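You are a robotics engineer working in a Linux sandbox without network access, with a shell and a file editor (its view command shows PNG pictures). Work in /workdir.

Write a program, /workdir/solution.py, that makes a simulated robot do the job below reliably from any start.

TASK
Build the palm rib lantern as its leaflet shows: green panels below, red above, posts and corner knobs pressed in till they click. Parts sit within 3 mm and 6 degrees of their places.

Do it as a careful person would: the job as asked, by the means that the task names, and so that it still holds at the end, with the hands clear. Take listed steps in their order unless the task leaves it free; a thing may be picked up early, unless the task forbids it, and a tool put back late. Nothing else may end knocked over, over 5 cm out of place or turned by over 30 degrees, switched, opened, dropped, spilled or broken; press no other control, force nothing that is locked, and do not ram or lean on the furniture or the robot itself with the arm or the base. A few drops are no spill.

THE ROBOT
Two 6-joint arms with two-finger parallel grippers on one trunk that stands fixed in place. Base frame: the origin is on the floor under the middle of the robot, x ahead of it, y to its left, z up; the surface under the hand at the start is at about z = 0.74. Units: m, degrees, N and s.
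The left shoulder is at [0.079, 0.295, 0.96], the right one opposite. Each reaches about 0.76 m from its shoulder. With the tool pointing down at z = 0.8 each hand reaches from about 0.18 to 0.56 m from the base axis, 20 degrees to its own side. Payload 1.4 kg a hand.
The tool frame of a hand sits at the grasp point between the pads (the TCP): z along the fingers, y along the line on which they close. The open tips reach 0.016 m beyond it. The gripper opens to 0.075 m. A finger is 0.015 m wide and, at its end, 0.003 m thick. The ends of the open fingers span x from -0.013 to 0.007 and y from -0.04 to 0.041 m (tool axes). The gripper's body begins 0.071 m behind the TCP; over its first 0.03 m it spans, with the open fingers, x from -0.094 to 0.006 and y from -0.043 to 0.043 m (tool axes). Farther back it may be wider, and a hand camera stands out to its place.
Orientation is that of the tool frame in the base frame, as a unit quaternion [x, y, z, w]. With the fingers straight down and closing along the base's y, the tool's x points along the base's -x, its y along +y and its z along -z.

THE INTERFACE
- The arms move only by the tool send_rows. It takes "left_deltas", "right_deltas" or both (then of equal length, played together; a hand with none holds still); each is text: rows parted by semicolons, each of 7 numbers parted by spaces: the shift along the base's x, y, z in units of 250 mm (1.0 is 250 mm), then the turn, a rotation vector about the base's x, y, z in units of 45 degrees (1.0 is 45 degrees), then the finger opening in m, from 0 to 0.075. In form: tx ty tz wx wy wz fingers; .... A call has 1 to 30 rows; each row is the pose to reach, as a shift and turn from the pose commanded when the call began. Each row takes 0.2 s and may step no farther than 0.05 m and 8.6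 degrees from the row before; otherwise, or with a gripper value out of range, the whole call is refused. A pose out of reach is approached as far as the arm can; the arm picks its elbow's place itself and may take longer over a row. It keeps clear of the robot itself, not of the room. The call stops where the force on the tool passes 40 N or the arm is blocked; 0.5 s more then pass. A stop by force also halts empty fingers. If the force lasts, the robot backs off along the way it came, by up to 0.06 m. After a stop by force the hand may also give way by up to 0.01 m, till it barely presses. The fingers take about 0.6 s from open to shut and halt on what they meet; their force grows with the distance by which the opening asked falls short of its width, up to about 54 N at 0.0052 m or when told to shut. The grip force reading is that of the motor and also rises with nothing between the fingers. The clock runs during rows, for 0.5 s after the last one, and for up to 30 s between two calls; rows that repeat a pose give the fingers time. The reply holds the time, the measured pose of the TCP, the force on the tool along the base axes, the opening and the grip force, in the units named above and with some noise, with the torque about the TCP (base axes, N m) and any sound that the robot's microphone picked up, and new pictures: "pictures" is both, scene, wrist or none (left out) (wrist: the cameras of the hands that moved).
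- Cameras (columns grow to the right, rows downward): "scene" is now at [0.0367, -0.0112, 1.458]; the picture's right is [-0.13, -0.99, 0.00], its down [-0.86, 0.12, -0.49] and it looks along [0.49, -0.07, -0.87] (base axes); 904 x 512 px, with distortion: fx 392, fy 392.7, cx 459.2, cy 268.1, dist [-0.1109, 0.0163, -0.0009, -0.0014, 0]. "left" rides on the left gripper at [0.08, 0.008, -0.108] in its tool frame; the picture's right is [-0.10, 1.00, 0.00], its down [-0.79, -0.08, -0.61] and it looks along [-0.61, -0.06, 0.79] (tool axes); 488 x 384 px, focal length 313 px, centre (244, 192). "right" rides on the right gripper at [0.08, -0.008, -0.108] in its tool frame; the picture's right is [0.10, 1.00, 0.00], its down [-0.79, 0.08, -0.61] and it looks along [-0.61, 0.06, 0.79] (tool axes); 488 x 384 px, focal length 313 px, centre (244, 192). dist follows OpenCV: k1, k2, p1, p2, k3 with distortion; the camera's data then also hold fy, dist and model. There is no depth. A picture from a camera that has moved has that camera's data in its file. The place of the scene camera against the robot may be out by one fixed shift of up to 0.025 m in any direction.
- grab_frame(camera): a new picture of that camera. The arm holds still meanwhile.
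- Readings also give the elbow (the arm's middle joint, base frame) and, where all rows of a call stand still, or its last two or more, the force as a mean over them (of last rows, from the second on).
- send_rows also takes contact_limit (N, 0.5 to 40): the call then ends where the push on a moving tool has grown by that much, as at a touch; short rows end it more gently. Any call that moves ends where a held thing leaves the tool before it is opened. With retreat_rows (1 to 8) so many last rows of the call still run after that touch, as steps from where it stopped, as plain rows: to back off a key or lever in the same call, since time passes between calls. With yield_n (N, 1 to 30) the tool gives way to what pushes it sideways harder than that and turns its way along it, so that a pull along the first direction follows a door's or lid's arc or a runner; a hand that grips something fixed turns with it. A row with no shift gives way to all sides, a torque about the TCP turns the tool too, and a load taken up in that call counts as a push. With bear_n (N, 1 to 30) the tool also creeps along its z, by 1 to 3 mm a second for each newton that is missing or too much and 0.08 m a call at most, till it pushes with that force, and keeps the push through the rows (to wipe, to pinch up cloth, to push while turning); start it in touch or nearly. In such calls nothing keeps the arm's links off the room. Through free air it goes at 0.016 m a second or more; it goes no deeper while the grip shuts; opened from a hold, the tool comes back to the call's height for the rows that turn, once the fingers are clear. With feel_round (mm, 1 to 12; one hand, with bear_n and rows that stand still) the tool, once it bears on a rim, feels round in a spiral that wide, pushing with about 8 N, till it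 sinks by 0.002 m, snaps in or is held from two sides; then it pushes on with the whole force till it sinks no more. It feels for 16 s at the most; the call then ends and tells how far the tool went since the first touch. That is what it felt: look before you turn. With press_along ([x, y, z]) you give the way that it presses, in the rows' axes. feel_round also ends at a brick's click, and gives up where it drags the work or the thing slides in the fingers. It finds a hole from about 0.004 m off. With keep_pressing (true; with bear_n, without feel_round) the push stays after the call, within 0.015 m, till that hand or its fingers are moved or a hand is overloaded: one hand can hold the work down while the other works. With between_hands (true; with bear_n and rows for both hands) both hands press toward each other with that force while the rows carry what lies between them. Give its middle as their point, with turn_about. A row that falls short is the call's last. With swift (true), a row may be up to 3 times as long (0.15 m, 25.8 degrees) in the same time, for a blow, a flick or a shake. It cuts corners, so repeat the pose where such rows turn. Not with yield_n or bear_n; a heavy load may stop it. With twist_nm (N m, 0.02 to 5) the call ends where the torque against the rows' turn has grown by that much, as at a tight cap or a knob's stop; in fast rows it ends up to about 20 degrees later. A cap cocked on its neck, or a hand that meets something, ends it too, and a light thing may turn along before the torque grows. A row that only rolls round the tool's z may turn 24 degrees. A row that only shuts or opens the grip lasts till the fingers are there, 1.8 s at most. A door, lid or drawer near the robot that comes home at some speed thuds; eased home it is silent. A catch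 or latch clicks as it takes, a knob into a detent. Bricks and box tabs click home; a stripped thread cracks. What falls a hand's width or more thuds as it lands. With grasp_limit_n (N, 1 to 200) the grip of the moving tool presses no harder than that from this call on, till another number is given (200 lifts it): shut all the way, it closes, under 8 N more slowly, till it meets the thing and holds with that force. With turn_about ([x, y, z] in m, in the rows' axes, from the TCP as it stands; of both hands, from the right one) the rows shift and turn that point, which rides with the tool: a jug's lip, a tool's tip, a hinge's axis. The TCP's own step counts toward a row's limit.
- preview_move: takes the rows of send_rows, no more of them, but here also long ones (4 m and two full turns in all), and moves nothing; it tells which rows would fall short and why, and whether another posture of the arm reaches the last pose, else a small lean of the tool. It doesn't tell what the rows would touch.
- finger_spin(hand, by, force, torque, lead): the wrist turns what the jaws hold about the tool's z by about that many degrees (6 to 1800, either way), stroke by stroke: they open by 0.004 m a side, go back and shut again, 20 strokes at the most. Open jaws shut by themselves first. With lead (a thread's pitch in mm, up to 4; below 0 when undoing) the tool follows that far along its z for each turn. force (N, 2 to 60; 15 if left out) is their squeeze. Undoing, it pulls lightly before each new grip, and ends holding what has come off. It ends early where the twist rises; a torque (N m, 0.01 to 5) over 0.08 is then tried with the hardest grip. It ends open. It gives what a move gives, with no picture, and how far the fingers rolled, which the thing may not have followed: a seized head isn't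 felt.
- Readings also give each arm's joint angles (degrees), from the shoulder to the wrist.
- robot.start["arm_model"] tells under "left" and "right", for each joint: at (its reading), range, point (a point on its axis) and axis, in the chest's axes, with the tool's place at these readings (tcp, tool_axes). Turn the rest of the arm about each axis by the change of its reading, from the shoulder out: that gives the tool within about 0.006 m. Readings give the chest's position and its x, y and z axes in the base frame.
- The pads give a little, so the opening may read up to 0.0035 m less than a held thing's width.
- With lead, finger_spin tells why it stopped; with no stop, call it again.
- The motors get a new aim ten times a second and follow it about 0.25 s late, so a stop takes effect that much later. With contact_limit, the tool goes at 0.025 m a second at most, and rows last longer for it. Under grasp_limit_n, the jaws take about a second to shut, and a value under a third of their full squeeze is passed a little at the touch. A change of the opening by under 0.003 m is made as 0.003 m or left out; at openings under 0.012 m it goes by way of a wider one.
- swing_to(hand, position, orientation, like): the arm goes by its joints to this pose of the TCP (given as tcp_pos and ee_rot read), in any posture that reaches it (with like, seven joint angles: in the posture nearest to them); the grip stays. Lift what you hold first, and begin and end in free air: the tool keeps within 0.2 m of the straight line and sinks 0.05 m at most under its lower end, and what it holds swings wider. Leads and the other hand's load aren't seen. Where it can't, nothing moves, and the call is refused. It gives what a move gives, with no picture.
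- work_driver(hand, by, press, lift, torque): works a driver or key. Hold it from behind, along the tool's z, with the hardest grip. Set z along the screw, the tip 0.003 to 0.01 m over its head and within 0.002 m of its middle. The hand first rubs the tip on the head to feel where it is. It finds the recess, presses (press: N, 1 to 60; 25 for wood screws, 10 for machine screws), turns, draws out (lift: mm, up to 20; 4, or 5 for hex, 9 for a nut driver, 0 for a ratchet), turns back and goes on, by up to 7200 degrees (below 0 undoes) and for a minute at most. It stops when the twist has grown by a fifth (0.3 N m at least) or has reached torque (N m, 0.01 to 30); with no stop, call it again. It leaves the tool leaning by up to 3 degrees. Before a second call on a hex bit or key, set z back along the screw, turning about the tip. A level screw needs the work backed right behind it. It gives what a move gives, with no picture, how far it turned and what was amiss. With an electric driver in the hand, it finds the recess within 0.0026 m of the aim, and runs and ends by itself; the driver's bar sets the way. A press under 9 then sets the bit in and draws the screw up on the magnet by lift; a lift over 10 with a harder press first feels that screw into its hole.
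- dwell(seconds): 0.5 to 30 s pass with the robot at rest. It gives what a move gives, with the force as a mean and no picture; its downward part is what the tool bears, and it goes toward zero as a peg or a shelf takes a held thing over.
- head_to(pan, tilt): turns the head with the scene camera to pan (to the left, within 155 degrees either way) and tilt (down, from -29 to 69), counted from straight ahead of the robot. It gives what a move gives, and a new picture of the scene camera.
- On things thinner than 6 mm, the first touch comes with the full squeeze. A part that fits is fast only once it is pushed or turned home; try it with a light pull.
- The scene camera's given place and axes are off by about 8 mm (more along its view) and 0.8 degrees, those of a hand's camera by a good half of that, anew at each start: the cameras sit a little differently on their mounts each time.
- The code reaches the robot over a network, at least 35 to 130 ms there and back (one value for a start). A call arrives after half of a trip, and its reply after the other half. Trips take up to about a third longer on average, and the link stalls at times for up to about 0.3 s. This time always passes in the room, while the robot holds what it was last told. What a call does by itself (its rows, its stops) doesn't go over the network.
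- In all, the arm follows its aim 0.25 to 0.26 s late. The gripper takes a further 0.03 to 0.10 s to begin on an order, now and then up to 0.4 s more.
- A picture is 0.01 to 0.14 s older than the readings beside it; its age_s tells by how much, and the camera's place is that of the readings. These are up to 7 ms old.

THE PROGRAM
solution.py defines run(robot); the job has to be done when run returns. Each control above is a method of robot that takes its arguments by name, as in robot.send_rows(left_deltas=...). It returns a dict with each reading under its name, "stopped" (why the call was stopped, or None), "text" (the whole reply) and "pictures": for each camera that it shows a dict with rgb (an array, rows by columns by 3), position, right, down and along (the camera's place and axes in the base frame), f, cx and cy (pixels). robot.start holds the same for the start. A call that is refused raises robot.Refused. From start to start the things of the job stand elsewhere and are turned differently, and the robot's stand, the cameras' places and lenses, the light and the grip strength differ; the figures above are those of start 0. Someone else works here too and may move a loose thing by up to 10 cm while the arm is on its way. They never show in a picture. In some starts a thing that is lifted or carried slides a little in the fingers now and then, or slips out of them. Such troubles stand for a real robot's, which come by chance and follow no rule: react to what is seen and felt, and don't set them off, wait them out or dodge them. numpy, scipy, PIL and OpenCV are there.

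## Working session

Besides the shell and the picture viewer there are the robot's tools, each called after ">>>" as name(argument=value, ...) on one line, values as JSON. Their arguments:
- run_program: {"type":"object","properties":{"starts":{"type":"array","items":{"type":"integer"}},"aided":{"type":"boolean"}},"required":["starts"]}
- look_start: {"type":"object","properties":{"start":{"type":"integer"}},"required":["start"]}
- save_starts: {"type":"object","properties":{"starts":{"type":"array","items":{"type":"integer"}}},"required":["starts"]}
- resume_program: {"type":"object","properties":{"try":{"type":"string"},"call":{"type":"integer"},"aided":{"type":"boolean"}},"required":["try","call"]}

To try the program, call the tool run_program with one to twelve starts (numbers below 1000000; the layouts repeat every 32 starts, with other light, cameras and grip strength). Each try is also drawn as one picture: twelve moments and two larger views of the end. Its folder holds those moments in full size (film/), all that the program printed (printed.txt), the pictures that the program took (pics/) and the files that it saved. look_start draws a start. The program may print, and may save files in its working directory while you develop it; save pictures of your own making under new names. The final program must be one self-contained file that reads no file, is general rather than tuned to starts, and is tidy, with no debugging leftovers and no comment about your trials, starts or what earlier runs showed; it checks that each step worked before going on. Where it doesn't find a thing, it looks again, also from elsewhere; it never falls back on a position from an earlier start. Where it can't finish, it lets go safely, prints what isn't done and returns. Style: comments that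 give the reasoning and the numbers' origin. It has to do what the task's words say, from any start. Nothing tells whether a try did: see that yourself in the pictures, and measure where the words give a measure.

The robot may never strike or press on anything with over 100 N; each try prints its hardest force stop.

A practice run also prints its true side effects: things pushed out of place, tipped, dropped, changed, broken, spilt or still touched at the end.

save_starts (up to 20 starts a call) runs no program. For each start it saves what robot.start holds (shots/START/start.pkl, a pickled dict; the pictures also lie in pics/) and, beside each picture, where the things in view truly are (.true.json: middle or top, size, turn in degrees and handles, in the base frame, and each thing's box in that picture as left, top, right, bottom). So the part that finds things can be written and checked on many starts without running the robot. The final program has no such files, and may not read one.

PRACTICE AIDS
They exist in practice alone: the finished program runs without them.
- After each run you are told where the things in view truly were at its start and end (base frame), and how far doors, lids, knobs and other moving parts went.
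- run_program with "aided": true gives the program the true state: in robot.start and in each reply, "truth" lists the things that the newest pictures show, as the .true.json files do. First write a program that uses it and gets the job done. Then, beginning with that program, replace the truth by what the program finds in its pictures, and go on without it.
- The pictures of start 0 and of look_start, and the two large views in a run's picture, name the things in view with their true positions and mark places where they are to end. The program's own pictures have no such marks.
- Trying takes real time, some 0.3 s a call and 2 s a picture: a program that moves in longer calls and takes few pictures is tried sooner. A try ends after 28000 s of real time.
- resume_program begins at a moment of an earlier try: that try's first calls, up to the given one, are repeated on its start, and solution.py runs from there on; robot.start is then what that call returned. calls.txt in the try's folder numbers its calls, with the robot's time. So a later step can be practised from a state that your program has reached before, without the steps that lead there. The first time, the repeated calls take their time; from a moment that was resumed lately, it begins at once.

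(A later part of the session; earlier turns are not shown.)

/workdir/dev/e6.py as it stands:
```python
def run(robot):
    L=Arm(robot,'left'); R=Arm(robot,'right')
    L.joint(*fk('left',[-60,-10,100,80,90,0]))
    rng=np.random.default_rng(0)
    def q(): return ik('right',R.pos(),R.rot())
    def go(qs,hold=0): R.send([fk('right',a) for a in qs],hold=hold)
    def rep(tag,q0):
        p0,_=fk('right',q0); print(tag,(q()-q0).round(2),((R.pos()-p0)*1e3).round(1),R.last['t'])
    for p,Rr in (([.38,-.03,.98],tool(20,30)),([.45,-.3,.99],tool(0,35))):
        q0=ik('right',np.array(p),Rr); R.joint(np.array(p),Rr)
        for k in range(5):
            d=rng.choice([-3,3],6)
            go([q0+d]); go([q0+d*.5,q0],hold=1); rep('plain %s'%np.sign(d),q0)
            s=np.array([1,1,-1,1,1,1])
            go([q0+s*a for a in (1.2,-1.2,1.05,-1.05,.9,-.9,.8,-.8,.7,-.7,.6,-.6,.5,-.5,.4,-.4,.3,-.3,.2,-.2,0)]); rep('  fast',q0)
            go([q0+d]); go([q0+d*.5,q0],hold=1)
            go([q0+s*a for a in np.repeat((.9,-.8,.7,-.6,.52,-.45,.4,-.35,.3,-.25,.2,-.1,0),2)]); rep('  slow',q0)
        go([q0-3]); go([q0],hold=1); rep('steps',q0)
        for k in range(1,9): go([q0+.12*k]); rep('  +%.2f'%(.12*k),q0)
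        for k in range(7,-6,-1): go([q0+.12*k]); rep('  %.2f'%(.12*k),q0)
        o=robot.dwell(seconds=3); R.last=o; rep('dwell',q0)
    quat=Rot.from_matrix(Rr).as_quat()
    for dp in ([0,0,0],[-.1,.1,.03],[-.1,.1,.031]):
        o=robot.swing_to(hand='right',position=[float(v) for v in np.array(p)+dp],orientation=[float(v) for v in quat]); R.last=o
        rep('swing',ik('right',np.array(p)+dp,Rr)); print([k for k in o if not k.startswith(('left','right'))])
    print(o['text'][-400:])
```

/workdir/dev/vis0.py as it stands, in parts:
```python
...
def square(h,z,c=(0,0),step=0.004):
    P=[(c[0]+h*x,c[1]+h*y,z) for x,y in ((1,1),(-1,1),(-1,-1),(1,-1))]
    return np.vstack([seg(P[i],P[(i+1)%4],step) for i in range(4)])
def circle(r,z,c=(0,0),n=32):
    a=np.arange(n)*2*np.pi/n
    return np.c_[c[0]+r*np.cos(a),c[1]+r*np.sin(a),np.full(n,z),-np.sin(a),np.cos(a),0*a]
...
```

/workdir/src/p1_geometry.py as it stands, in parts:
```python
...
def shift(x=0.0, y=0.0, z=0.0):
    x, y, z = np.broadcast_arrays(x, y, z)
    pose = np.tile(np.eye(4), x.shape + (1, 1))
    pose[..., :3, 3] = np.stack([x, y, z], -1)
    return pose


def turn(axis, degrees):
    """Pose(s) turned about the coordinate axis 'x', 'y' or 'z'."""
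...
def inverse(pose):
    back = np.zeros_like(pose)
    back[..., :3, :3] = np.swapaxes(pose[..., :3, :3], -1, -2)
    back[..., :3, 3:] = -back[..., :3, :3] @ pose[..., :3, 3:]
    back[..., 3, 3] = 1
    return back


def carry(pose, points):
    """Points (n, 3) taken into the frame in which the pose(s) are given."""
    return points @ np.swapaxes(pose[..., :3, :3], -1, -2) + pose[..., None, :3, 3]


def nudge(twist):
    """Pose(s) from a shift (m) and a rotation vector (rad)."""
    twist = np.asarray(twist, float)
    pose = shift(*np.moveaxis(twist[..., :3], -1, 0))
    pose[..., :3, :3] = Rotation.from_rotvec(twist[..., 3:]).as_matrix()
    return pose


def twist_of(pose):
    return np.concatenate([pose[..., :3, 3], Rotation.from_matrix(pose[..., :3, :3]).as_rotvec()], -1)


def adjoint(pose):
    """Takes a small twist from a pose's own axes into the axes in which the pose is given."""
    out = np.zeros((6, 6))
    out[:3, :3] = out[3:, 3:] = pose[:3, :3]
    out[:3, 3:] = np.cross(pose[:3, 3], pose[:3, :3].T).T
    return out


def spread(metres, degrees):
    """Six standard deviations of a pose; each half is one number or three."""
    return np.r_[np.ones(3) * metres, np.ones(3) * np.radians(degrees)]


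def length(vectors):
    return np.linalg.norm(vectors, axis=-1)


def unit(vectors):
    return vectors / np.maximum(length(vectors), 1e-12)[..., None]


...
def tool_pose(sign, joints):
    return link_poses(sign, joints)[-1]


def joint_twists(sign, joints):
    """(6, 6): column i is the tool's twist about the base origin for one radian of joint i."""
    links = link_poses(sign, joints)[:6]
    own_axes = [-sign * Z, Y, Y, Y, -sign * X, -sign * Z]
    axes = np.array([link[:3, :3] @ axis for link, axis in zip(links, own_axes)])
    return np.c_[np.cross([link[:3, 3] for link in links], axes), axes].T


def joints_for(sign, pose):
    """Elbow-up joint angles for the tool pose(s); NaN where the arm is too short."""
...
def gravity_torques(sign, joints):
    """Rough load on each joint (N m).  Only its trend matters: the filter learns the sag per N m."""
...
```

View /tmp/a.png

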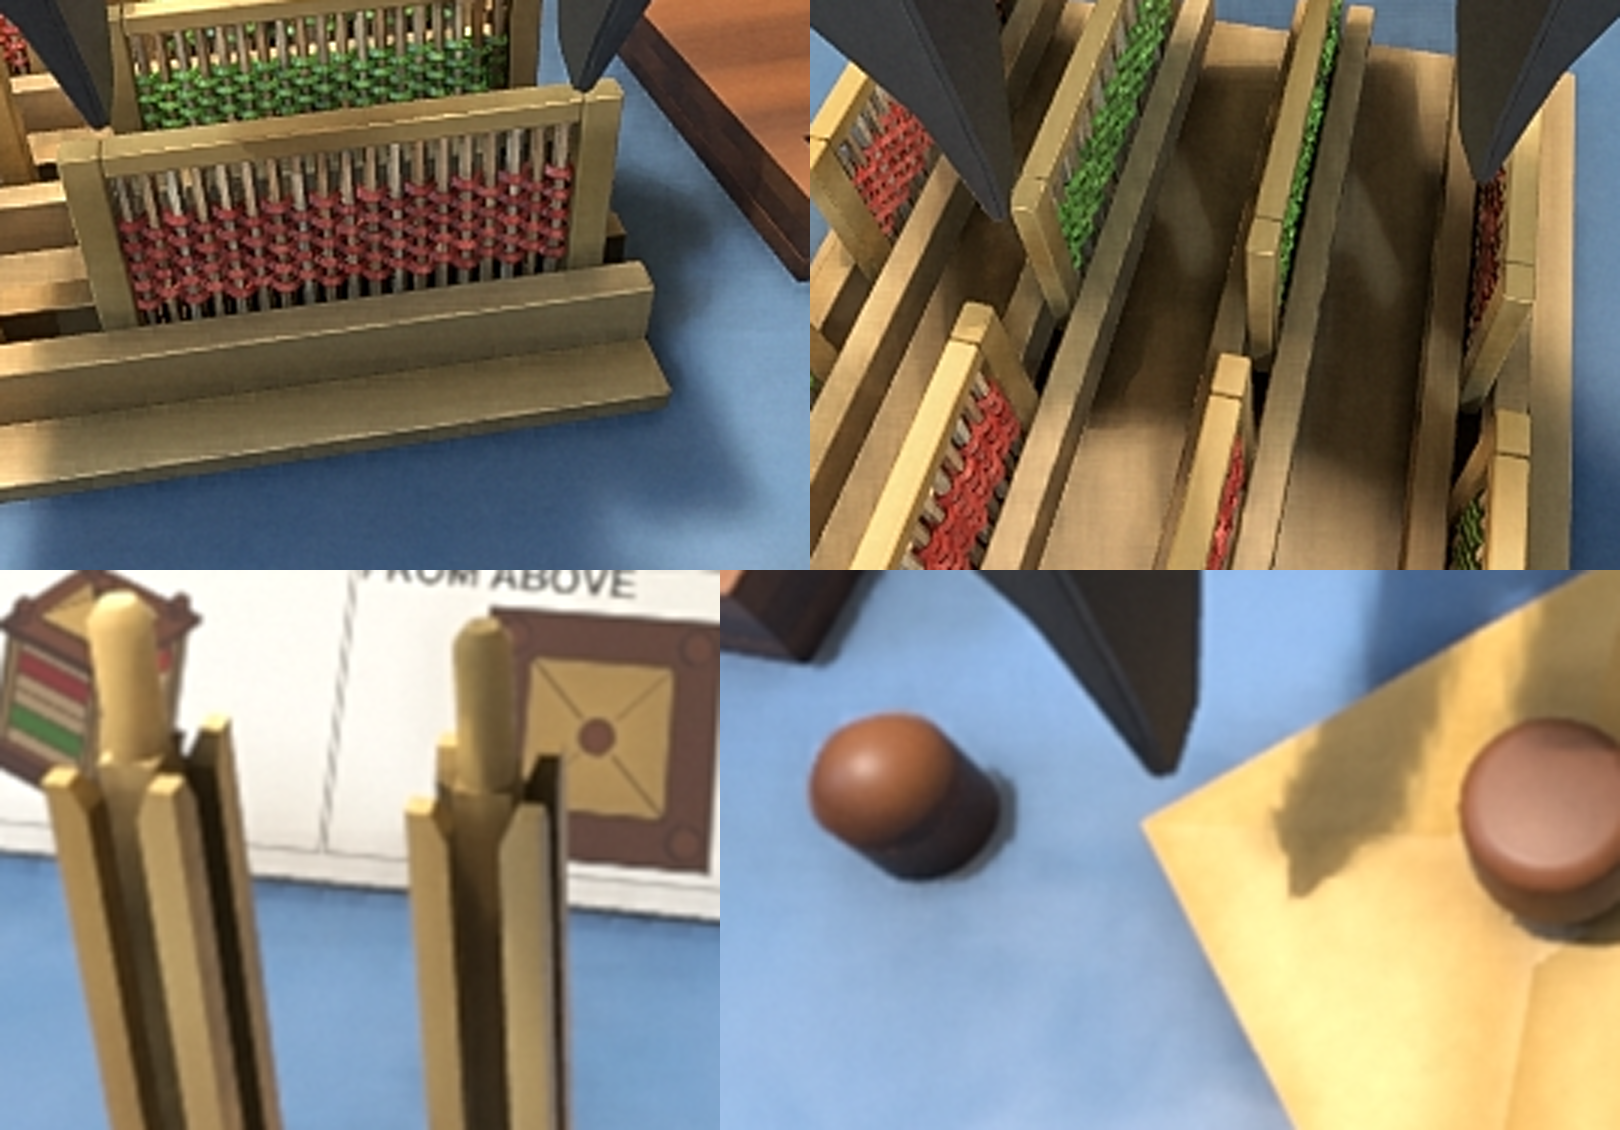

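```bash
cd /workdir/src; cat > p2_parts.py <<'E'


# -------------------------------------------------------------------------------------- shapes
# Sizes in this section are in millimetres, measured in close pictures of the kit and the hands.
# A part's origin is the middle of its underside, with z up.

BLUE, BROWN, PALE, GREEN, RED, LIGHT, DARK = range(7)
CORNERS = np.array([[1, 1], [-1, 1], [-1, -1], [1, -1]])


class Solid:
    """A convex piece of a thing.  Untraced pieces hide others but give no edges to fit."""

    def __init__(self, corners, colour, traced=True):
        corners = np.asarray(corners, float) * MM
        hull = ConvexHull(corners)
        self.planes, face = np.unique(hull.equations.round(7) + 0.0, axis=0, return_inverse=True)
        self.colour = colour
        self.centre = (corners.min(0) + corners.max(0)) / 2
        self.radius = length(corners - self.centre).max()
        normals = self.planes[face.ravel(), :3]
        self.edges = [(*corners[np.delete(hull.simplices[i], k)], normals[i], normals[j])
                      for i, around in enumerate(hull.neighbors) for k, j in enumerate(around)
                      if traced and i < j and normals[i] @ normals[j] < 0.9999]

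    def contains(self, points):
        return (points @ self.planes[:, :3].T + self.planes[:, 3]).max(1) < 0


def box(xs, ys, zs):
    return list(itertools.product(xs, ys, zs))


def ring(radius, z, x=0.0, y=0.0, sides=24):
    """A polygon with the area of the circle."""
    angle = (np.arange(sides) + 0.5) * 2 * np.pi / sides
    radius = radius * np.sqrt(2 * np.pi / sides / np.sin(2 * np.pi / sides))
    return np.c_[x + radius * np.cos(angle), y + radius * np.sin(angle), np.full(sides, z)]


def lathe(*profile, sides=24):
    return np.vstack([ring(radius, z, sides=sides) for radius, z in profile])


def squares(*profile):
    return np.vstack([ring(1, z, sides=4) * [0, 0, 1] + np.c_[CORNERS * half, np.zeros(4)] for half, z in profile])


def block(xs, ys, zs, rounding=0.0):
    """A box to keep clear of, with its upright edges rounded: centre, half sizes and radius."""
    ends = np.array([xs, ys, zs], float)
    return np.r_[ends.mean(1), np.ptp(ends, axis=1) / 2, rounding] * MM


def pillar(radius, zs):
    return block((-radius, radius), (-radius, radius), zs, radius)


def skin(blocks, spacing):
    """Points spread over the surfaces of the blocks."""
    points = []
    for row in blocks:
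        centre, half, rounding = row[:3], row[3:6], row[6]
        grid = np.array(box(*[np.linspace(-h, h, 2 + int(2 * h / spacing)) for h in half]))
        grid = grid[np.isclose(np.abs(grid), half).any(1)]
        core = np.clip(grid[:, :2], rounding - half[:2], half[:2] - rounding)
        rim = grid[:, :2] - core
        grid[:, :2] = core + unit(rim) * np.minimum(length(rim), rounding)[:, None]
        points.append(grid + centre)
    return np.vstack(points)


class Kind:
    """What a sort of thing looks like (solids, and rims of holes) and what room it takes (blocks).

    turns is the number of turns about z that leave it looking the same; 0 for a round thing.
    """

    def __init__(self, name, solids, blocks=(), rims=(), turns=1, spacing=4.0):
        self.name, self.solids, self.turns = name, solids, turns
        self.blocks = np.array(blocks).reshape(-1, 7)
        self.cloud = skin(self.blocks, 9 * MM) if len(blocks) else np.zeros((0, 3))
        self.radius = max(length(solid.centre) + solid.radius for solid in solids)
        edges = [(*edge, solid) for solid in solids for edge in solid.edges]
        edges += [(a * MM, b * MM, Z, Z, None) for rim in rims for a, b in zip(rim, np.roll(rim, 1, 0))]
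        rows = [np.zeros((0, 14))]
        for a, b, one, other, solid in edges:
            count = int(np.ceil(length(b - a) / (spacing * MM)))
            points = a + np.outer((np.arange(count) + 0.5) / count, b - a)
            # Where another piece carries one of the two faces on, the edge is only a seam.
            for piece in solids:
                for beside in (one - 0.2 * other, other - 0.2 * one):
                    if solid and piece is not solid:
                        points = points[~piece.contains(points + 0.3 * MM * (beside - 0.8 * (one + other) * (one @ other)))]
            crease = solid is None or one @ other < 0.6
            fields = np.r_[(b - a) / count, one, other, (solid or solids[0]).colour, crease]
            rows.append(np.c_[points, np.tile(fields, (len(points), 1))])
        rows = np.vstack(rows)
        self.points, self.steps, self.one_face, self.other_face = np.split(rows[:, :12], 4, 1)
        self.colours, self.creases = rows[:, 12].astype(int), rows[:, 13] > 0


POST_AT, BASE_TOP, RECESS_FLOOR, RECESS_RADIUS = 58, 24, 16, 23.4
TENON, POST_SHOULDER, POST_LENGTH = 15, 138, 160
PANEL_HALF, PANEL_HEIGHT = 53, 60
FRAME_TOP, FRAME_OPENING = 10, 39.7

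BASE = Kind("base", [Solid(squares((75, 0), (75, BASE_TOP)), BROWN)], [block((-75, 75), (-75, 75), (0, BASE_TOP))],
            [ring(RECESS_RADIUS, BASE_TOP)] + [squares((6.05, BASE_TOP)) + [*at, 0] for at in CORNERS * POST_AT],
            turns=4, spacing=5)

FRAME_BARS = [((-75, 75), (FRAME_OPENING, 75)), ((-75, 75), (-75, -FRAME_OPENING)),
              ((FRAME_OPENING, 75), (-FRAME_OPENING, FRAME_OPENING)),
              ((-75, -FRAME_OPENING), (-FRAME_OPENING, FRAME_OPENING))]
FRAME = Kind("top frame", [Solid(box(*bar, (0, FRAME_TOP)), BROWN) for bar in FRAME_BARS],
             [block(*bar, (0, FRAME_TOP)) for bar in FRAME_BARS],
             [ring(4.15, FRAME_TOP, *at, sides=12) for at in CORNERS * POST_AT], turns=4, spacing=5)

# A post is a core with a rib on each corner.  The grooves between the ribs flare at the top.
RIB = np.array(box((3.5, 9), (3.5, 9), (TENON, POST_SHOULDER - 6)) + box((5.5, 9), (5.5, 9), (POST_SHOULDER,)))
POST = Kind("post", [Solid(RIB * [*signs, 1], PALE) for signs in CORNERS]
            + [Solid(squares((4, TENON), (4, POST_SHOULDER)), PALE, traced=False),
               Solid(squares((4.5, 0), (5.8, 2), (5.8, TENON)), PALE),
               Solid(lathe((3.5, POST_SHOULDER), (3.5, POST_LENGTH - 2.5), (2, POST_LENGTH), sides=12), PALE)],
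            [block((-9, 9), (-9, 9), (TENON, POST_SHOULDER)), block((-6, 6), (-6, 6), (0, TENON)),
             pillar(3.5, (POST_SHOULDER, POST_LENGTH))], turns=4)


def panel_kind(name, colour):
    """Two stiles and two rails round a band of coloured weave; the length is along x."""
    bars = [((45, PANEL_HALF), (0, PANEL_HEIGHT)), ((-PANEL_HALF, -45), (0, PANEL_HEIGHT)),
            ((-45, 45), (0, 6)), ((-45, 45), (PANEL_HEIGHT - 6, PANEL_HEIGHT))]
    solids = [Solid(box(xs, (-3, 3), zs), PALE) for xs, zs in bars]
    solids.append(Solid(box((-45, 45), (-1.5, 1.5), (17, 43)), colour, traced=False))
    return Kind(name, solids, [block((-PANEL_HALF, PANEL_HALF), (-3, 3), (0, PANEL_HEIGHT))], turns=2)


PANELS = {GREEN: panel_kind("green panel", GREEN), RED: panel_kind("red panel", RED)}

CUP_FLOOR = 2
CUP = Kind("cup", [Solid(lathe((22.5, 21), (22.5, 22)), LIGHT), Solid(lathe((22, 0), (22, 21)), BLUE, traced=False)],
           [pillar(22.5, (0, 22))], turns=0)
CANDLE = Kind("candle", [Solid(lathe((18, 0), (18, 44)), LIGHT),
                         Solid(lathe((2, 44), (3.5, 52), (0.5, 62), sides=6), PALE, traced=False)],
              [pillar(18, (0, 44)), pillar(4, (44, 62))], turns=0)
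KNOB = Kind("knob", [Solid(lathe((10, 0), (10.5, 17), (9, 21), (5.5, 24), (1, 25), sides=20), BROWN)],
            [pillar(10.5, (0, 25))], turns=0)
ROOF = Kind("roof", [Solid(squares((45, 6), (45, 8), (6, 30)), PALE),
                     Solid(lathe((10.5, 30), (10.5, 48), (8.5, 50), sides=20), BROWN),
                     Solid(squares((38, 0), (38, 6)), PALE, traced=False)],
            [block((-45, 45), (-45, 45), (0, 14)), block((-32, 32), (-32, 32), (14, 22)),
             block((-18, 18), (-18, 18), (22, 30)), pillar(10.5, (30, 50))], turns=4)

# The racks, and where the posts and the panels stand in them.
POST_RACK = Kind("post rack", [Solid(box((-25, 25), (-100, 100), (0, 24)), PALE)],
                 [block((-25, 25), (-100, 100), (0, 24))], turns=2, spacing=5)
POST_SLOTS = [shift(0, y * MM, 9 * MM) for y in (75, 25, -25, -75)]
PANEL_ROWS = (-75, -25, 25, 75)
RACK_PIECES = [((-100, 100), (-125, 125), (0, 6))] + [((x + a, x + b), (-125, 125), (6, 22))
                                                      for x in PANEL_ROWS for a, b in ((-10, -4), (4, 10))]
PANEL_RACK = Kind("panel rack", [Solid(box(*piece), PALE) for piece in RACK_PIECES],
                  [block((-100, 100), (-125, 125), (0, 22))], turns=2, spacing=8)
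PANEL_SLOTS = [shift(x * MM, y * MM, 6 * MM) @ turn("z", 90) for x in PANEL_ROWS for y in (-64, 64)]

# A finger is a blade, here the one on the +y side with the hand shut.  Each section gives z, the x
# of the far edge, and the y of the inner and the outer face; the edge next to the camera is straight.
FINGER_EDGE, FINGER_TIP = 5.0, 16.0
FINGER_SECTIONS = [(FINGER_TIP, -7, 0, 2), (-8, -25, 0.4, 6.6), (-50, -57, 2.6, 22), (-62, -66, 3.3, 22.5)]


def finger_kind(side):
    cuts = [np.array(box((far, FINGER_EDGE), (inner, outer), (z,))) * [1, side, 1]
            for z, far, inner, outer in FINGER_SECTIONS]
    carriage = np.array(box((-94, 6), (-38, 24), (-70, -60))) * [1, side, 1]
    return Kind("finger", [Solid(np.vstack(cuts[:2]), DARK), Solid(np.vstack(cuts[1:3]), DARK),
                           Solid(np.vstack(cuts[2:]), DARK, traced=False), Solid(carriage, DARK, traced=False)],
                spacing=2)


FINGERS = {side: finger_kind(side) for side in (1, -1)}
E
cat > p3_vision.py <<'E'


# -------------------------------------------------------------------------------------- vision

def step_up(value, low, high):
    return np.clip((value - low) / (high - low), 0, 1)


def colour_shares(rgb):
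    """How well each pixel fits each colour class, from 0 to 1.

    In the plane of log(R/G) and log(G/B) a material keeps its direction from light to shade: red
    weave lies at 15 degrees, brown wood at 40, pale wood at 68, green weave at 112, the table at 220.
    """
    smooth = cv2.GaussianBlur(rgb, (0, 0), 0.6)
    logs = np.log(smooth + 6)
    a, b = logs[..., 0] - logs[..., 1], logs[..., 1] - logs[..., 2]
    hue, strength = np.degrees(np.arctan2(b, a) + np.pi / 3) % 360 - 60, np.hypot(a, b)
    brightness = smooth.mean(2)

    def hues(low, high, least):
        return step_up(hue, low - 4, low + 4) * step_up(hue, high + 4, high - 4) * step_up(strength, least / 2, least * 1.5)

    blue = hues(185, 260, 0.12)
    table = np.median(brightness[blue > 0.9]) if (blue > 0.9).mean() > 0.01 else 130.0
    grey = step_up(strength, 0.3, 0.15)
    return np.stack([blue, hues(-10, 52, 0.12), hues(52, 90, 0.22), hues(90, 150, 0.25), hues(-10, 28, 0.3),
                     grey * (1 - blue) * step_up(brightness, 0.5 * table, 0.8 * table),
                     step_up(strength, 0.4, 0.25) * step_up(brightness, 0.85 * table, 0.65 * table)]).astype(np.float32)


class Picture:
    def __init__(self, data):
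        self.rgb = data["rgb"].astype(np.float32)
        self.shares = colour_shares(self.rgb)
        self.size = np.array(self.rgb.shape[1::-1])
        self.focal = np.array([data["f"], data.get("fy", data["f"])])
        self.centre = np.array([data["cx"], data["cy"]]) - 0.5  # the cameras count from a pixel's corner
        self.distortion = data.get("dist", np.zeros(5))
        self.given = shift(*data["position"])
        self.given[:3, :3] = Rotation.from_matrix(np.c_[data["right"], data["down"], data["along"]]).as_matrix()

    def project(self, points):
        """Pixels of points in the camera's frame; points behind or far beside it land outside."""
        depth = np.maximum(points[..., 2], 1e-6)
        x, y = np.clip(points[..., 0] / depth, -1.8, 1.8), np.clip(points[..., 1] / depth, -1.8, 1.8)
        k1, k2, p1, p2, k3 = self.distortion
        if k1:
            r = x * x + y * y
            radial = 1 + r * (k1 + r * (k2 + r * k3))
            x, y = x * radial + 2 * p1 * x * y + p2 * (r + 2 * x * x), y * radial + 2 * p2 * x * y + p1 * (r + 2 * y * y)
        return np.stack([x, y], -1) * self.focal + self.centre

    def shows(self, pixels, border=5):
        return ((pixels > border) & (pixels < self.size - 1 - border)).all(-1)

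    def share(self, colours, points):
        """Share of the given colour class(es) at the points; 0 outside the picture."""
        pixels = self.project(points)
        u, v = np.moveaxis(np.clip(np.rint(pixels), 0, self.size - 1).astype(int), -1, 0)
        return self.shares[colours, v, u] * self.shows(pixels, 0)

    def colour(self, points):
        """Interpolated RGB at points of shape (rows, columns, 3)."""
        return cv2.remap(self.rgb, self.project(points).astype(np.float32), None, cv2.INTER_LINEAR,
                         borderMode=cv2.BORDER_REPLICATE)


def first_hits(things, eye, targets):
    """Casts rays from the eye through the targets.

    Returns how far each gets, as a share of the way to its target, and the colour and the index
    of the thing that it meets (-1 for none).
    """
    way, colour, met = np.full(len(targets), np.inf), np.full(len(targets), -1), np.full(len(targets), -1)
    for index, thing in enumerate(things):
        to_local = inverse(thing.pose)
        origin = carry(to_local, eye[None])[0]
        rays = carry(to_local, targets) - origin
        heading = unit(rays)
        if not (length(np.cross(heading, origin)) < thing.kind.radius).any():
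            continue
        for solid in thing.kind.solids:
            near = np.flatnonzero(length(np.cross(heading, solid.centre - origin)) < solid.radius)
            rate = rays[near] @ solid.planes[:, :3].T + 1e-12
            crossing = -(solid.planes[:, :3] @ origin + solid.planes[:, 3]) / rate
            enters, leaves = np.where(rate < 0, crossing, 0).max(1), np.where(rate > 0, crossing, np.inf).min(1)
            hit = (enters < leaves) & (enters < way[near])
            way[near[hit]], colour[near[hit]], met[near[hit]] = enters[hit], solid.colour, index
    return way, colour, met


def edge_frames(kind, eyes, focal):
    """For eye(s) in the kind's frame: which edge samples are outline, which are creases facing the
    eye, and the step in space that moves each of them outward by one pixel."""
    view = kind.points - eyes[..., None, :]
    one, other = (view * kind.one_face).sum(-1) < 0, (view * kind.other_face).sum(-1) < 0
    out = unit(np.cross(kind.steps, view))
    out *= np.where((out * (kind.one_face + kind.other_face)).sum(-1) < 0, -1, 1)[..., None]
    return one != other, one & other & kind.creases, out * length(view)[..., None] / focal


class Outline:
    """The edge samples of a thing that a camera should see, in the thing's own frame.

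    Samples are 'bold' where the colour class changes across the edge: those cannot be taken for a
    shadow's edge, so they alone decide whether the thing is there.
    """

    def __init__(self, thing, others, picture, camera, pose=None):
        kind, pose = thing.kind, thing.pose if pose is None else pose
        seen = inverse(camera) @ pose
        eye = inverse(seen)[:3, 3]
        outline, crease, out = edge_frames(kind, eye, picture.focal[0])
        keep = np.flatnonzero((outline | crease) & picture.shows(picture.project(carry(seen, kind.points))))
        points, out = kind.points[keep], out[keep]
        lifted = points + 0.3 * MM * unit(kind.one_face + kind.other_face)[keep]
        probes = carry(pose, np.vstack([lifted, points - 1.5 * out, points + 2.5 * out]))
        things = [Ghost(kind, pose)] + [other for other in others if other is not thing]
        way, colour, met = (a.reshape(3, -1) for a in first_hits(things, camera[:3, 3], probes))
        clear = (way[0] > 0.995) & ((way[1:] > 0.99) | (met[1:] == 0)).all(0)
        bold = outline[keep] & (colour[1] == kind.colours[keep]) & (colour[2] != colour[1])
        steps = kind.steps[keep]
        pixels = length(np.cross(steps, unit(points - eye))) / length(out)
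        self.points, self.out, self.bold = points[clear], out[clear], bold[clear]
        self.along = unit(steps[clear]) * length(self.out)[:, None]
        self.colours, self.pixels = kind.colours[keep][clear], pixels[clear]

    def search(self, picture, seen, covariance, rng):
        """The twist within the covariance that best lays the bold edges on changes of colour.

        Random guesses are drawn ever closer round the best ones, with ever finer probes.
        """
        chosen = rng.permutation(np.flatnonzero(self.bold))[:120]
        points, out, colours = self.points[chosen], self.out[chosen], self.colours[chosen]
        values, vectors = np.linalg.eigh(covariance)
        root = vectors * np.sqrt(np.maximum(values, 0))
        mean, scatter = np.zeros(6), 1.4 * np.eye(6)
        for _ in range(6):
            draws = np.vstack([mean, mean + rng.standard_normal((1200, 6)) @ scatter.T])
            poses = seen @ nudge(draws @ root.T)
            probe = np.clip(self.doubt(root @ scatter @ scatter.T @ root.T) / 4, 1.8, 8)
            score = (picture.share(colours, carry(poses, points - probe * out))
                     * (1 - picture.share(colours, carry(poses, points + probe * out)))).mean(1)
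            best = draws[np.argsort((draws ** 2).sum(1) / 2 - 60 * score)[:30]]
            mean = best[0]
            scatter = np.linalg.cholesky(0.8 * np.cov(best.T) + 0.1 * scatter @ scatter.T)
        return root @ mean

    def slopes(self):
        """Pixels by which each sample moves outward, per unit of the thing's twist."""
        gradient = self.out / (self.out ** 2).sum(1)[:, None]
        return np.c_[gradient, np.cross(self.points, gradient)]

    def doubt(self, covariance):
        """How many pixels the less certain edges may be off."""
        slopes = self.slopes()
        return np.sqrt(np.percentile(((slopes @ covariance) * slopes).sum(1), 80))

    def match(self, picture, seen, reach):
        """Each sample's offset to the likeliest edge within reach (pixels), and whether it has one."""
        steps = np.arange(-reach - 0.5, reach + 0.6, 0.5)
        lines = self.points[:, None] + self.out[:, None] * steps[:, None]

        def moved(by):
            return carry(seen, lines + by[:, None])

        middle = sum(picture.colour(moved(self.along * k + self.out * 0.5))
                     - picture.colour(moved(self.along * k - self.out * 0.5)) for k in (-1.2, 0, 1.2)) / 3
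        slope = length(middle)
        contrast = slope / (picture.colour(moved(0 * self.out)).mean(2) + 40)
        own = self.colours[:, None]
        border = picture.share(own, moved(-1.8 * self.out)) * (1 - picture.share(own, moved(2.2 * self.out)))
        score = np.minimum(contrast, 0.4) * np.where(self.bold[:, None], np.maximum(border, 0.05), 0.3)
        before, peak, after = slope[:, :-2], slope[:, 1:-1], slope[:, 2:]
        score = score[:, 1:-1] * ((peak >= before) & (peak > after))
        rows, best = np.arange(len(lines)), (score * np.exp(-(steps[1:-1] / reach) ** 2)).argmax(1)
        between = 0.25 * (before - after) / np.minimum(before - 2 * peak + after, -1e-6)
        return steps[best + 1] + between[rows, best], score[rows, best] > 0.025

    def fit(self, picture, seen, covariance, twist):
        """Refines the twist.  Returns it, the normal equations of the edges, and the share that fits."""
        slopes = self.slopes()
        # Neighbouring samples err alike, so every 12 pixels of edge count as one look good to 0.4 pixels.
        worth = np.minimum(self.pixels / 12, 1) / 0.4 ** 2 * np.where(self.bold, 1, 0.5)
        for reach, tolerance in ((4, 2.0), (3, 1.2), (2, 0.8), (2, 0.8)):
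            offsets, found = self.match(picture, seen @ nudge(twist), reach)
            wanted = offsets + slopes @ twist
            for _ in range(3):
                weights = found * worth / (1 + ((wanted - slopes @ twist) / tolerance) ** 2) ** 2
                information, pull = slopes.T * weights @ slopes, slopes.T * weights @ wanted
                twist = covariance @ np.linalg.solve(np.eye(6) + information @ covariance, pull)
        fits = found & (np.abs(wanted - slopes @ twist) < 1.2)
        return twist, information, pull, np.average(fits, weights=self.pixels * np.where(self.bold, 1, 0.1))
E
cat > p4_world.py <<'E'


# ---------------------------------------------------------------------------- the world's model

class Ghost:
    """A shape at a pose that is only being tried."""

    def __init__(self, kind, pose):
        self.kind, self.pose = kind, pose


class Estimate:
    """Something with unknowns in the filter; slots says where they lie in its state."""

    def __init__(self, world, deviations):
        self.world = world
        self.slots = slice(len(world.covariance), len(world.covariance) + len(deviations))
        world.covariance = np.pad(world.covariance, (0, len(deviations)))
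        world.estimates.append(self)
        self.loosen(deviations)

    def loosen(self, deviations):
        self.world.covariance[self.slots, self.slots] += np.diag(np.square(deviations))

    def forget(self, deviations):
        self.world.covariance[self.slots] = self.world.covariance[:, self.slots] = 0
        self.loosen(deviations)


class Thing(Estimate):
    """A rigid thing that rides on its parent: a rack, the base, a hand, a finger's arm or nothing."""

    def __init__(self, world, kind, local, deviations, parent=None):
        super().__init__(world, deviations)
        self.kind, self.local, self.parent = kind, local, parent
        world.things.append(self)

    @property
    def pose(self):
        return self.local if self.parent is None else self.parent.pose @ self.local

    def jacobian(self):
        """(6, states): the twist of the pose, about the base origin, per error of the state."""
        out = np.zeros((6, len(self.world.covariance))) if self.parent is None else self.parent.jacobian()
        out[:, self.slots] += adjoint(self.pose)
        return out

    def correct(self, change):
        self.local = self.local @ nudge(change)

    def hand_over(self, parent):
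        """Gives the thing another parent, and keeps what is known of where it is."""
        pose, before = self.pose, self.jacobian()
        change = np.eye(len(self.world.covariance))
        change[self.slots] = adjoint(inverse(pose)) @ (before if parent is None else before - parent.jacobian())
        self.world.covariance = change @ self.world.covariance @ change.T
        self.parent, self.local = parent, pose if parent is None else inverse(parent.pose) @ pose

    def put(self, parent, local, deviations):
        self.parent, self.local = parent, local
        self.forget(deviations)


class Camera(Estimate):
    """A camera whose given pose is off by an unknown twist; it rides on an arm or on the head."""

    def __init__(self, world, deviations, arm=None):
        super().__init__(world, deviations)
        self.arm, self.error, self.given = arm, np.eye(4), np.eye(4)

    @property
    def pose(self):
        pose = self.given @ self.error
        return pose if self.arm is None else self.arm.pose @ pose

    def jacobian(self):
        out = np.zeros((6, len(self.world.covariance))) if self.arm is None else self.arm.jacobian()
        out[:, self.slots] += adjoint(self.pose)
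        return out

    def correct(self, change):
        self.error = self.error @ nudge(change)


class Linkage(Estimate):
    """Where an arm's tool truly is.  Each true joint angle is its reading, plus an offset, plus a
    sag that grows with the load, plus a small drift (backlash and the like) that fades as it moves."""

    DRIFT = np.array([0.1, 0.05, 0.05, 0.07, 0.07, 0.07])

    def __init__(self, world, side):
        self.deviations = np.r_[np.full(6, 2.5), [0, 0.12, 0.12, 0.25, 0.25, 0], self.DRIFT]
        super().__init__(world, self.deviations)
        self.side, self.sign = side, SIDES[side]
        self.errors = np.r_[np.zeros(6), [0, 0.15, 0.15, 0.4, 0.4, 0], np.zeros(6)]
        self.read = None
        # The mount is off by up to 8 mm, but by little more than 0.3 degrees.
        self.camera = Camera(world, spread(5 * MM, 0.4), self)
        self.fingers = [Thing(world, kind, np.eye(4), spread(0.15 * MM, 0.3), self) for kind in FINGERS.values()]

    def error_terms(self, joints):
        return np.hstack([np.eye(6), np.diag(gravity_torques(self.sign, joints)), np.eye(6)])

    def reading_for(self, joints):
        return joints - self.error_terms(joints) @ self.errors

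    def correct(self, change):
        self.errors = self.errors + change
        self.joints = self.read + self.error_terms(self.read) @ self.errors
        self.pose = tool_pose(self.sign, self.joints)

    def jacobian(self):
        out = np.zeros((6, len(self.world.covariance)))
        out[:, self.slots] = joint_twists(self.sign, self.joints) @ np.radians(self.error_terms(self.read))
        return out

    def take_readings(self, reply):
        self.read_pose = shift(*reply[self.side + "_tcp_pos"])
        self.read_pose[:3, :3] = Rotation.from_quat(reply[self.side + "_ee_rot"]).as_matrix()
        read = joints_for(self.sign, self.read_pose)
        if np.isnan(read).any():
            read = np.delete(reply[self.side + "_joint angles"], 2)
        if self.read is not None:
            moved = np.maximum(np.abs(read - self.read) - 0.12, 0)  # less the readings' rounding
            self.fade(np.exp(-moved.sum() / 40 - moved / [0.5, 20, 20, 20, 3, 3]))
        self.read, self.opening = read, reply[self.side + "_opening"]
        for side, finger in zip(FINGERS, self.fingers):
            finger.local = shift(y=side * self.opening / 2)
        self.correct(0)

    def fade(self, kept):
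        drift = slice(self.slots.stop - 6, self.slots.stop)
        self.errors[12:] *= kept
        self.world.covariance[drift] *= kept[:, None]
        self.world.covariance[:, drift] *= kept
        self.world.covariance[drift, drift] += np.diag((1 - kept ** 2) * self.DRIFT ** 2)


class World:
    """One extended Kalman filter over the robot's errors and the poses of all things."""

    # What the shapes' models and the pictures' edges cannot be trusted below.
    FLOOR = np.diag(spread(0.15 * MM, 0.08) ** 2)

    def __init__(self):
        self.covariance, self.estimates, self.things = np.zeros((0, 0)), [], []
        self.rng = np.random.default_rng(0)

    def relative(self, thing, other):
        """Jacobian and covariance of a thing's twist, in its own axes, against something else."""
        jacobian = adjoint(inverse(thing.pose)) @ (thing.jacobian() - other.jacobian())
        return jacobian, jacobian @ self.covariance @ jacobian.T

    def absorb(self, thing, other, twist, information):
        """Takes in that the thing lies off by this twist against the other, known this well."""
        measured = inverse(other.pose) @ thing.pose @ nudge(twist)
        total = np.zeros(len(self.covariance))
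        for _ in range(3):  # the first errors are degrees, too large for one linear step
            jacobian, covariance = self.relative(thing, other)
            weight = np.linalg.solve(np.eye(6) + information @ (covariance + self.FLOOR), information)
            gain = self.covariance @ jacobian.T @ weight
            left = twist_of(inverse(thing.pose) @ other.pose @ measured)
            change = gain @ (left + jacobian @ total) - total
            total += change
            for estimate in self.estimates:
                estimate.correct(change[estimate.slots])
        self.covariance -= gain @ jacobian @ self.covariance
        self.covariance = (self.covariance + self.covariance.T) / 2

    def sight(self, thing, picture, camera, covariance):
        """Fits a thing in a picture.  Returns twist, information and the share of its edges that
        fit; None if too little of it should be in view."""
        outline = Outline(thing, self.things, picture, camera.pose)
        if outline.pixels[outline.bold].sum() + 0.2 * outline.pixels.sum() < 25:
            return None
        seen, twist = inverse(camera.pose) @ thing.pose, np.zeros(6)
        if outline.doubt(covariance) > 1.5 and outline.bold.sum() >= 4:
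            twist = outline.search(picture, seen, covariance, self.rng)
            # The edges in view are chosen anew; near things move in the picture along with this one.
            outline = Outline(thing, self.things, picture, camera.pose, thing.pose @ nudge(twist))
            if len(outline.points) < 4:
                return None
        twist, information, pull, share = outline.fit(picture, seen, covariance, twist)
        self.last = outline, seen @ nudge(twist)
        return twist + np.linalg.lstsq(information, pull - information @ twist, rcond=1e-7)[0] * 0, information, pull, share
E
```

```text
(no output)
```

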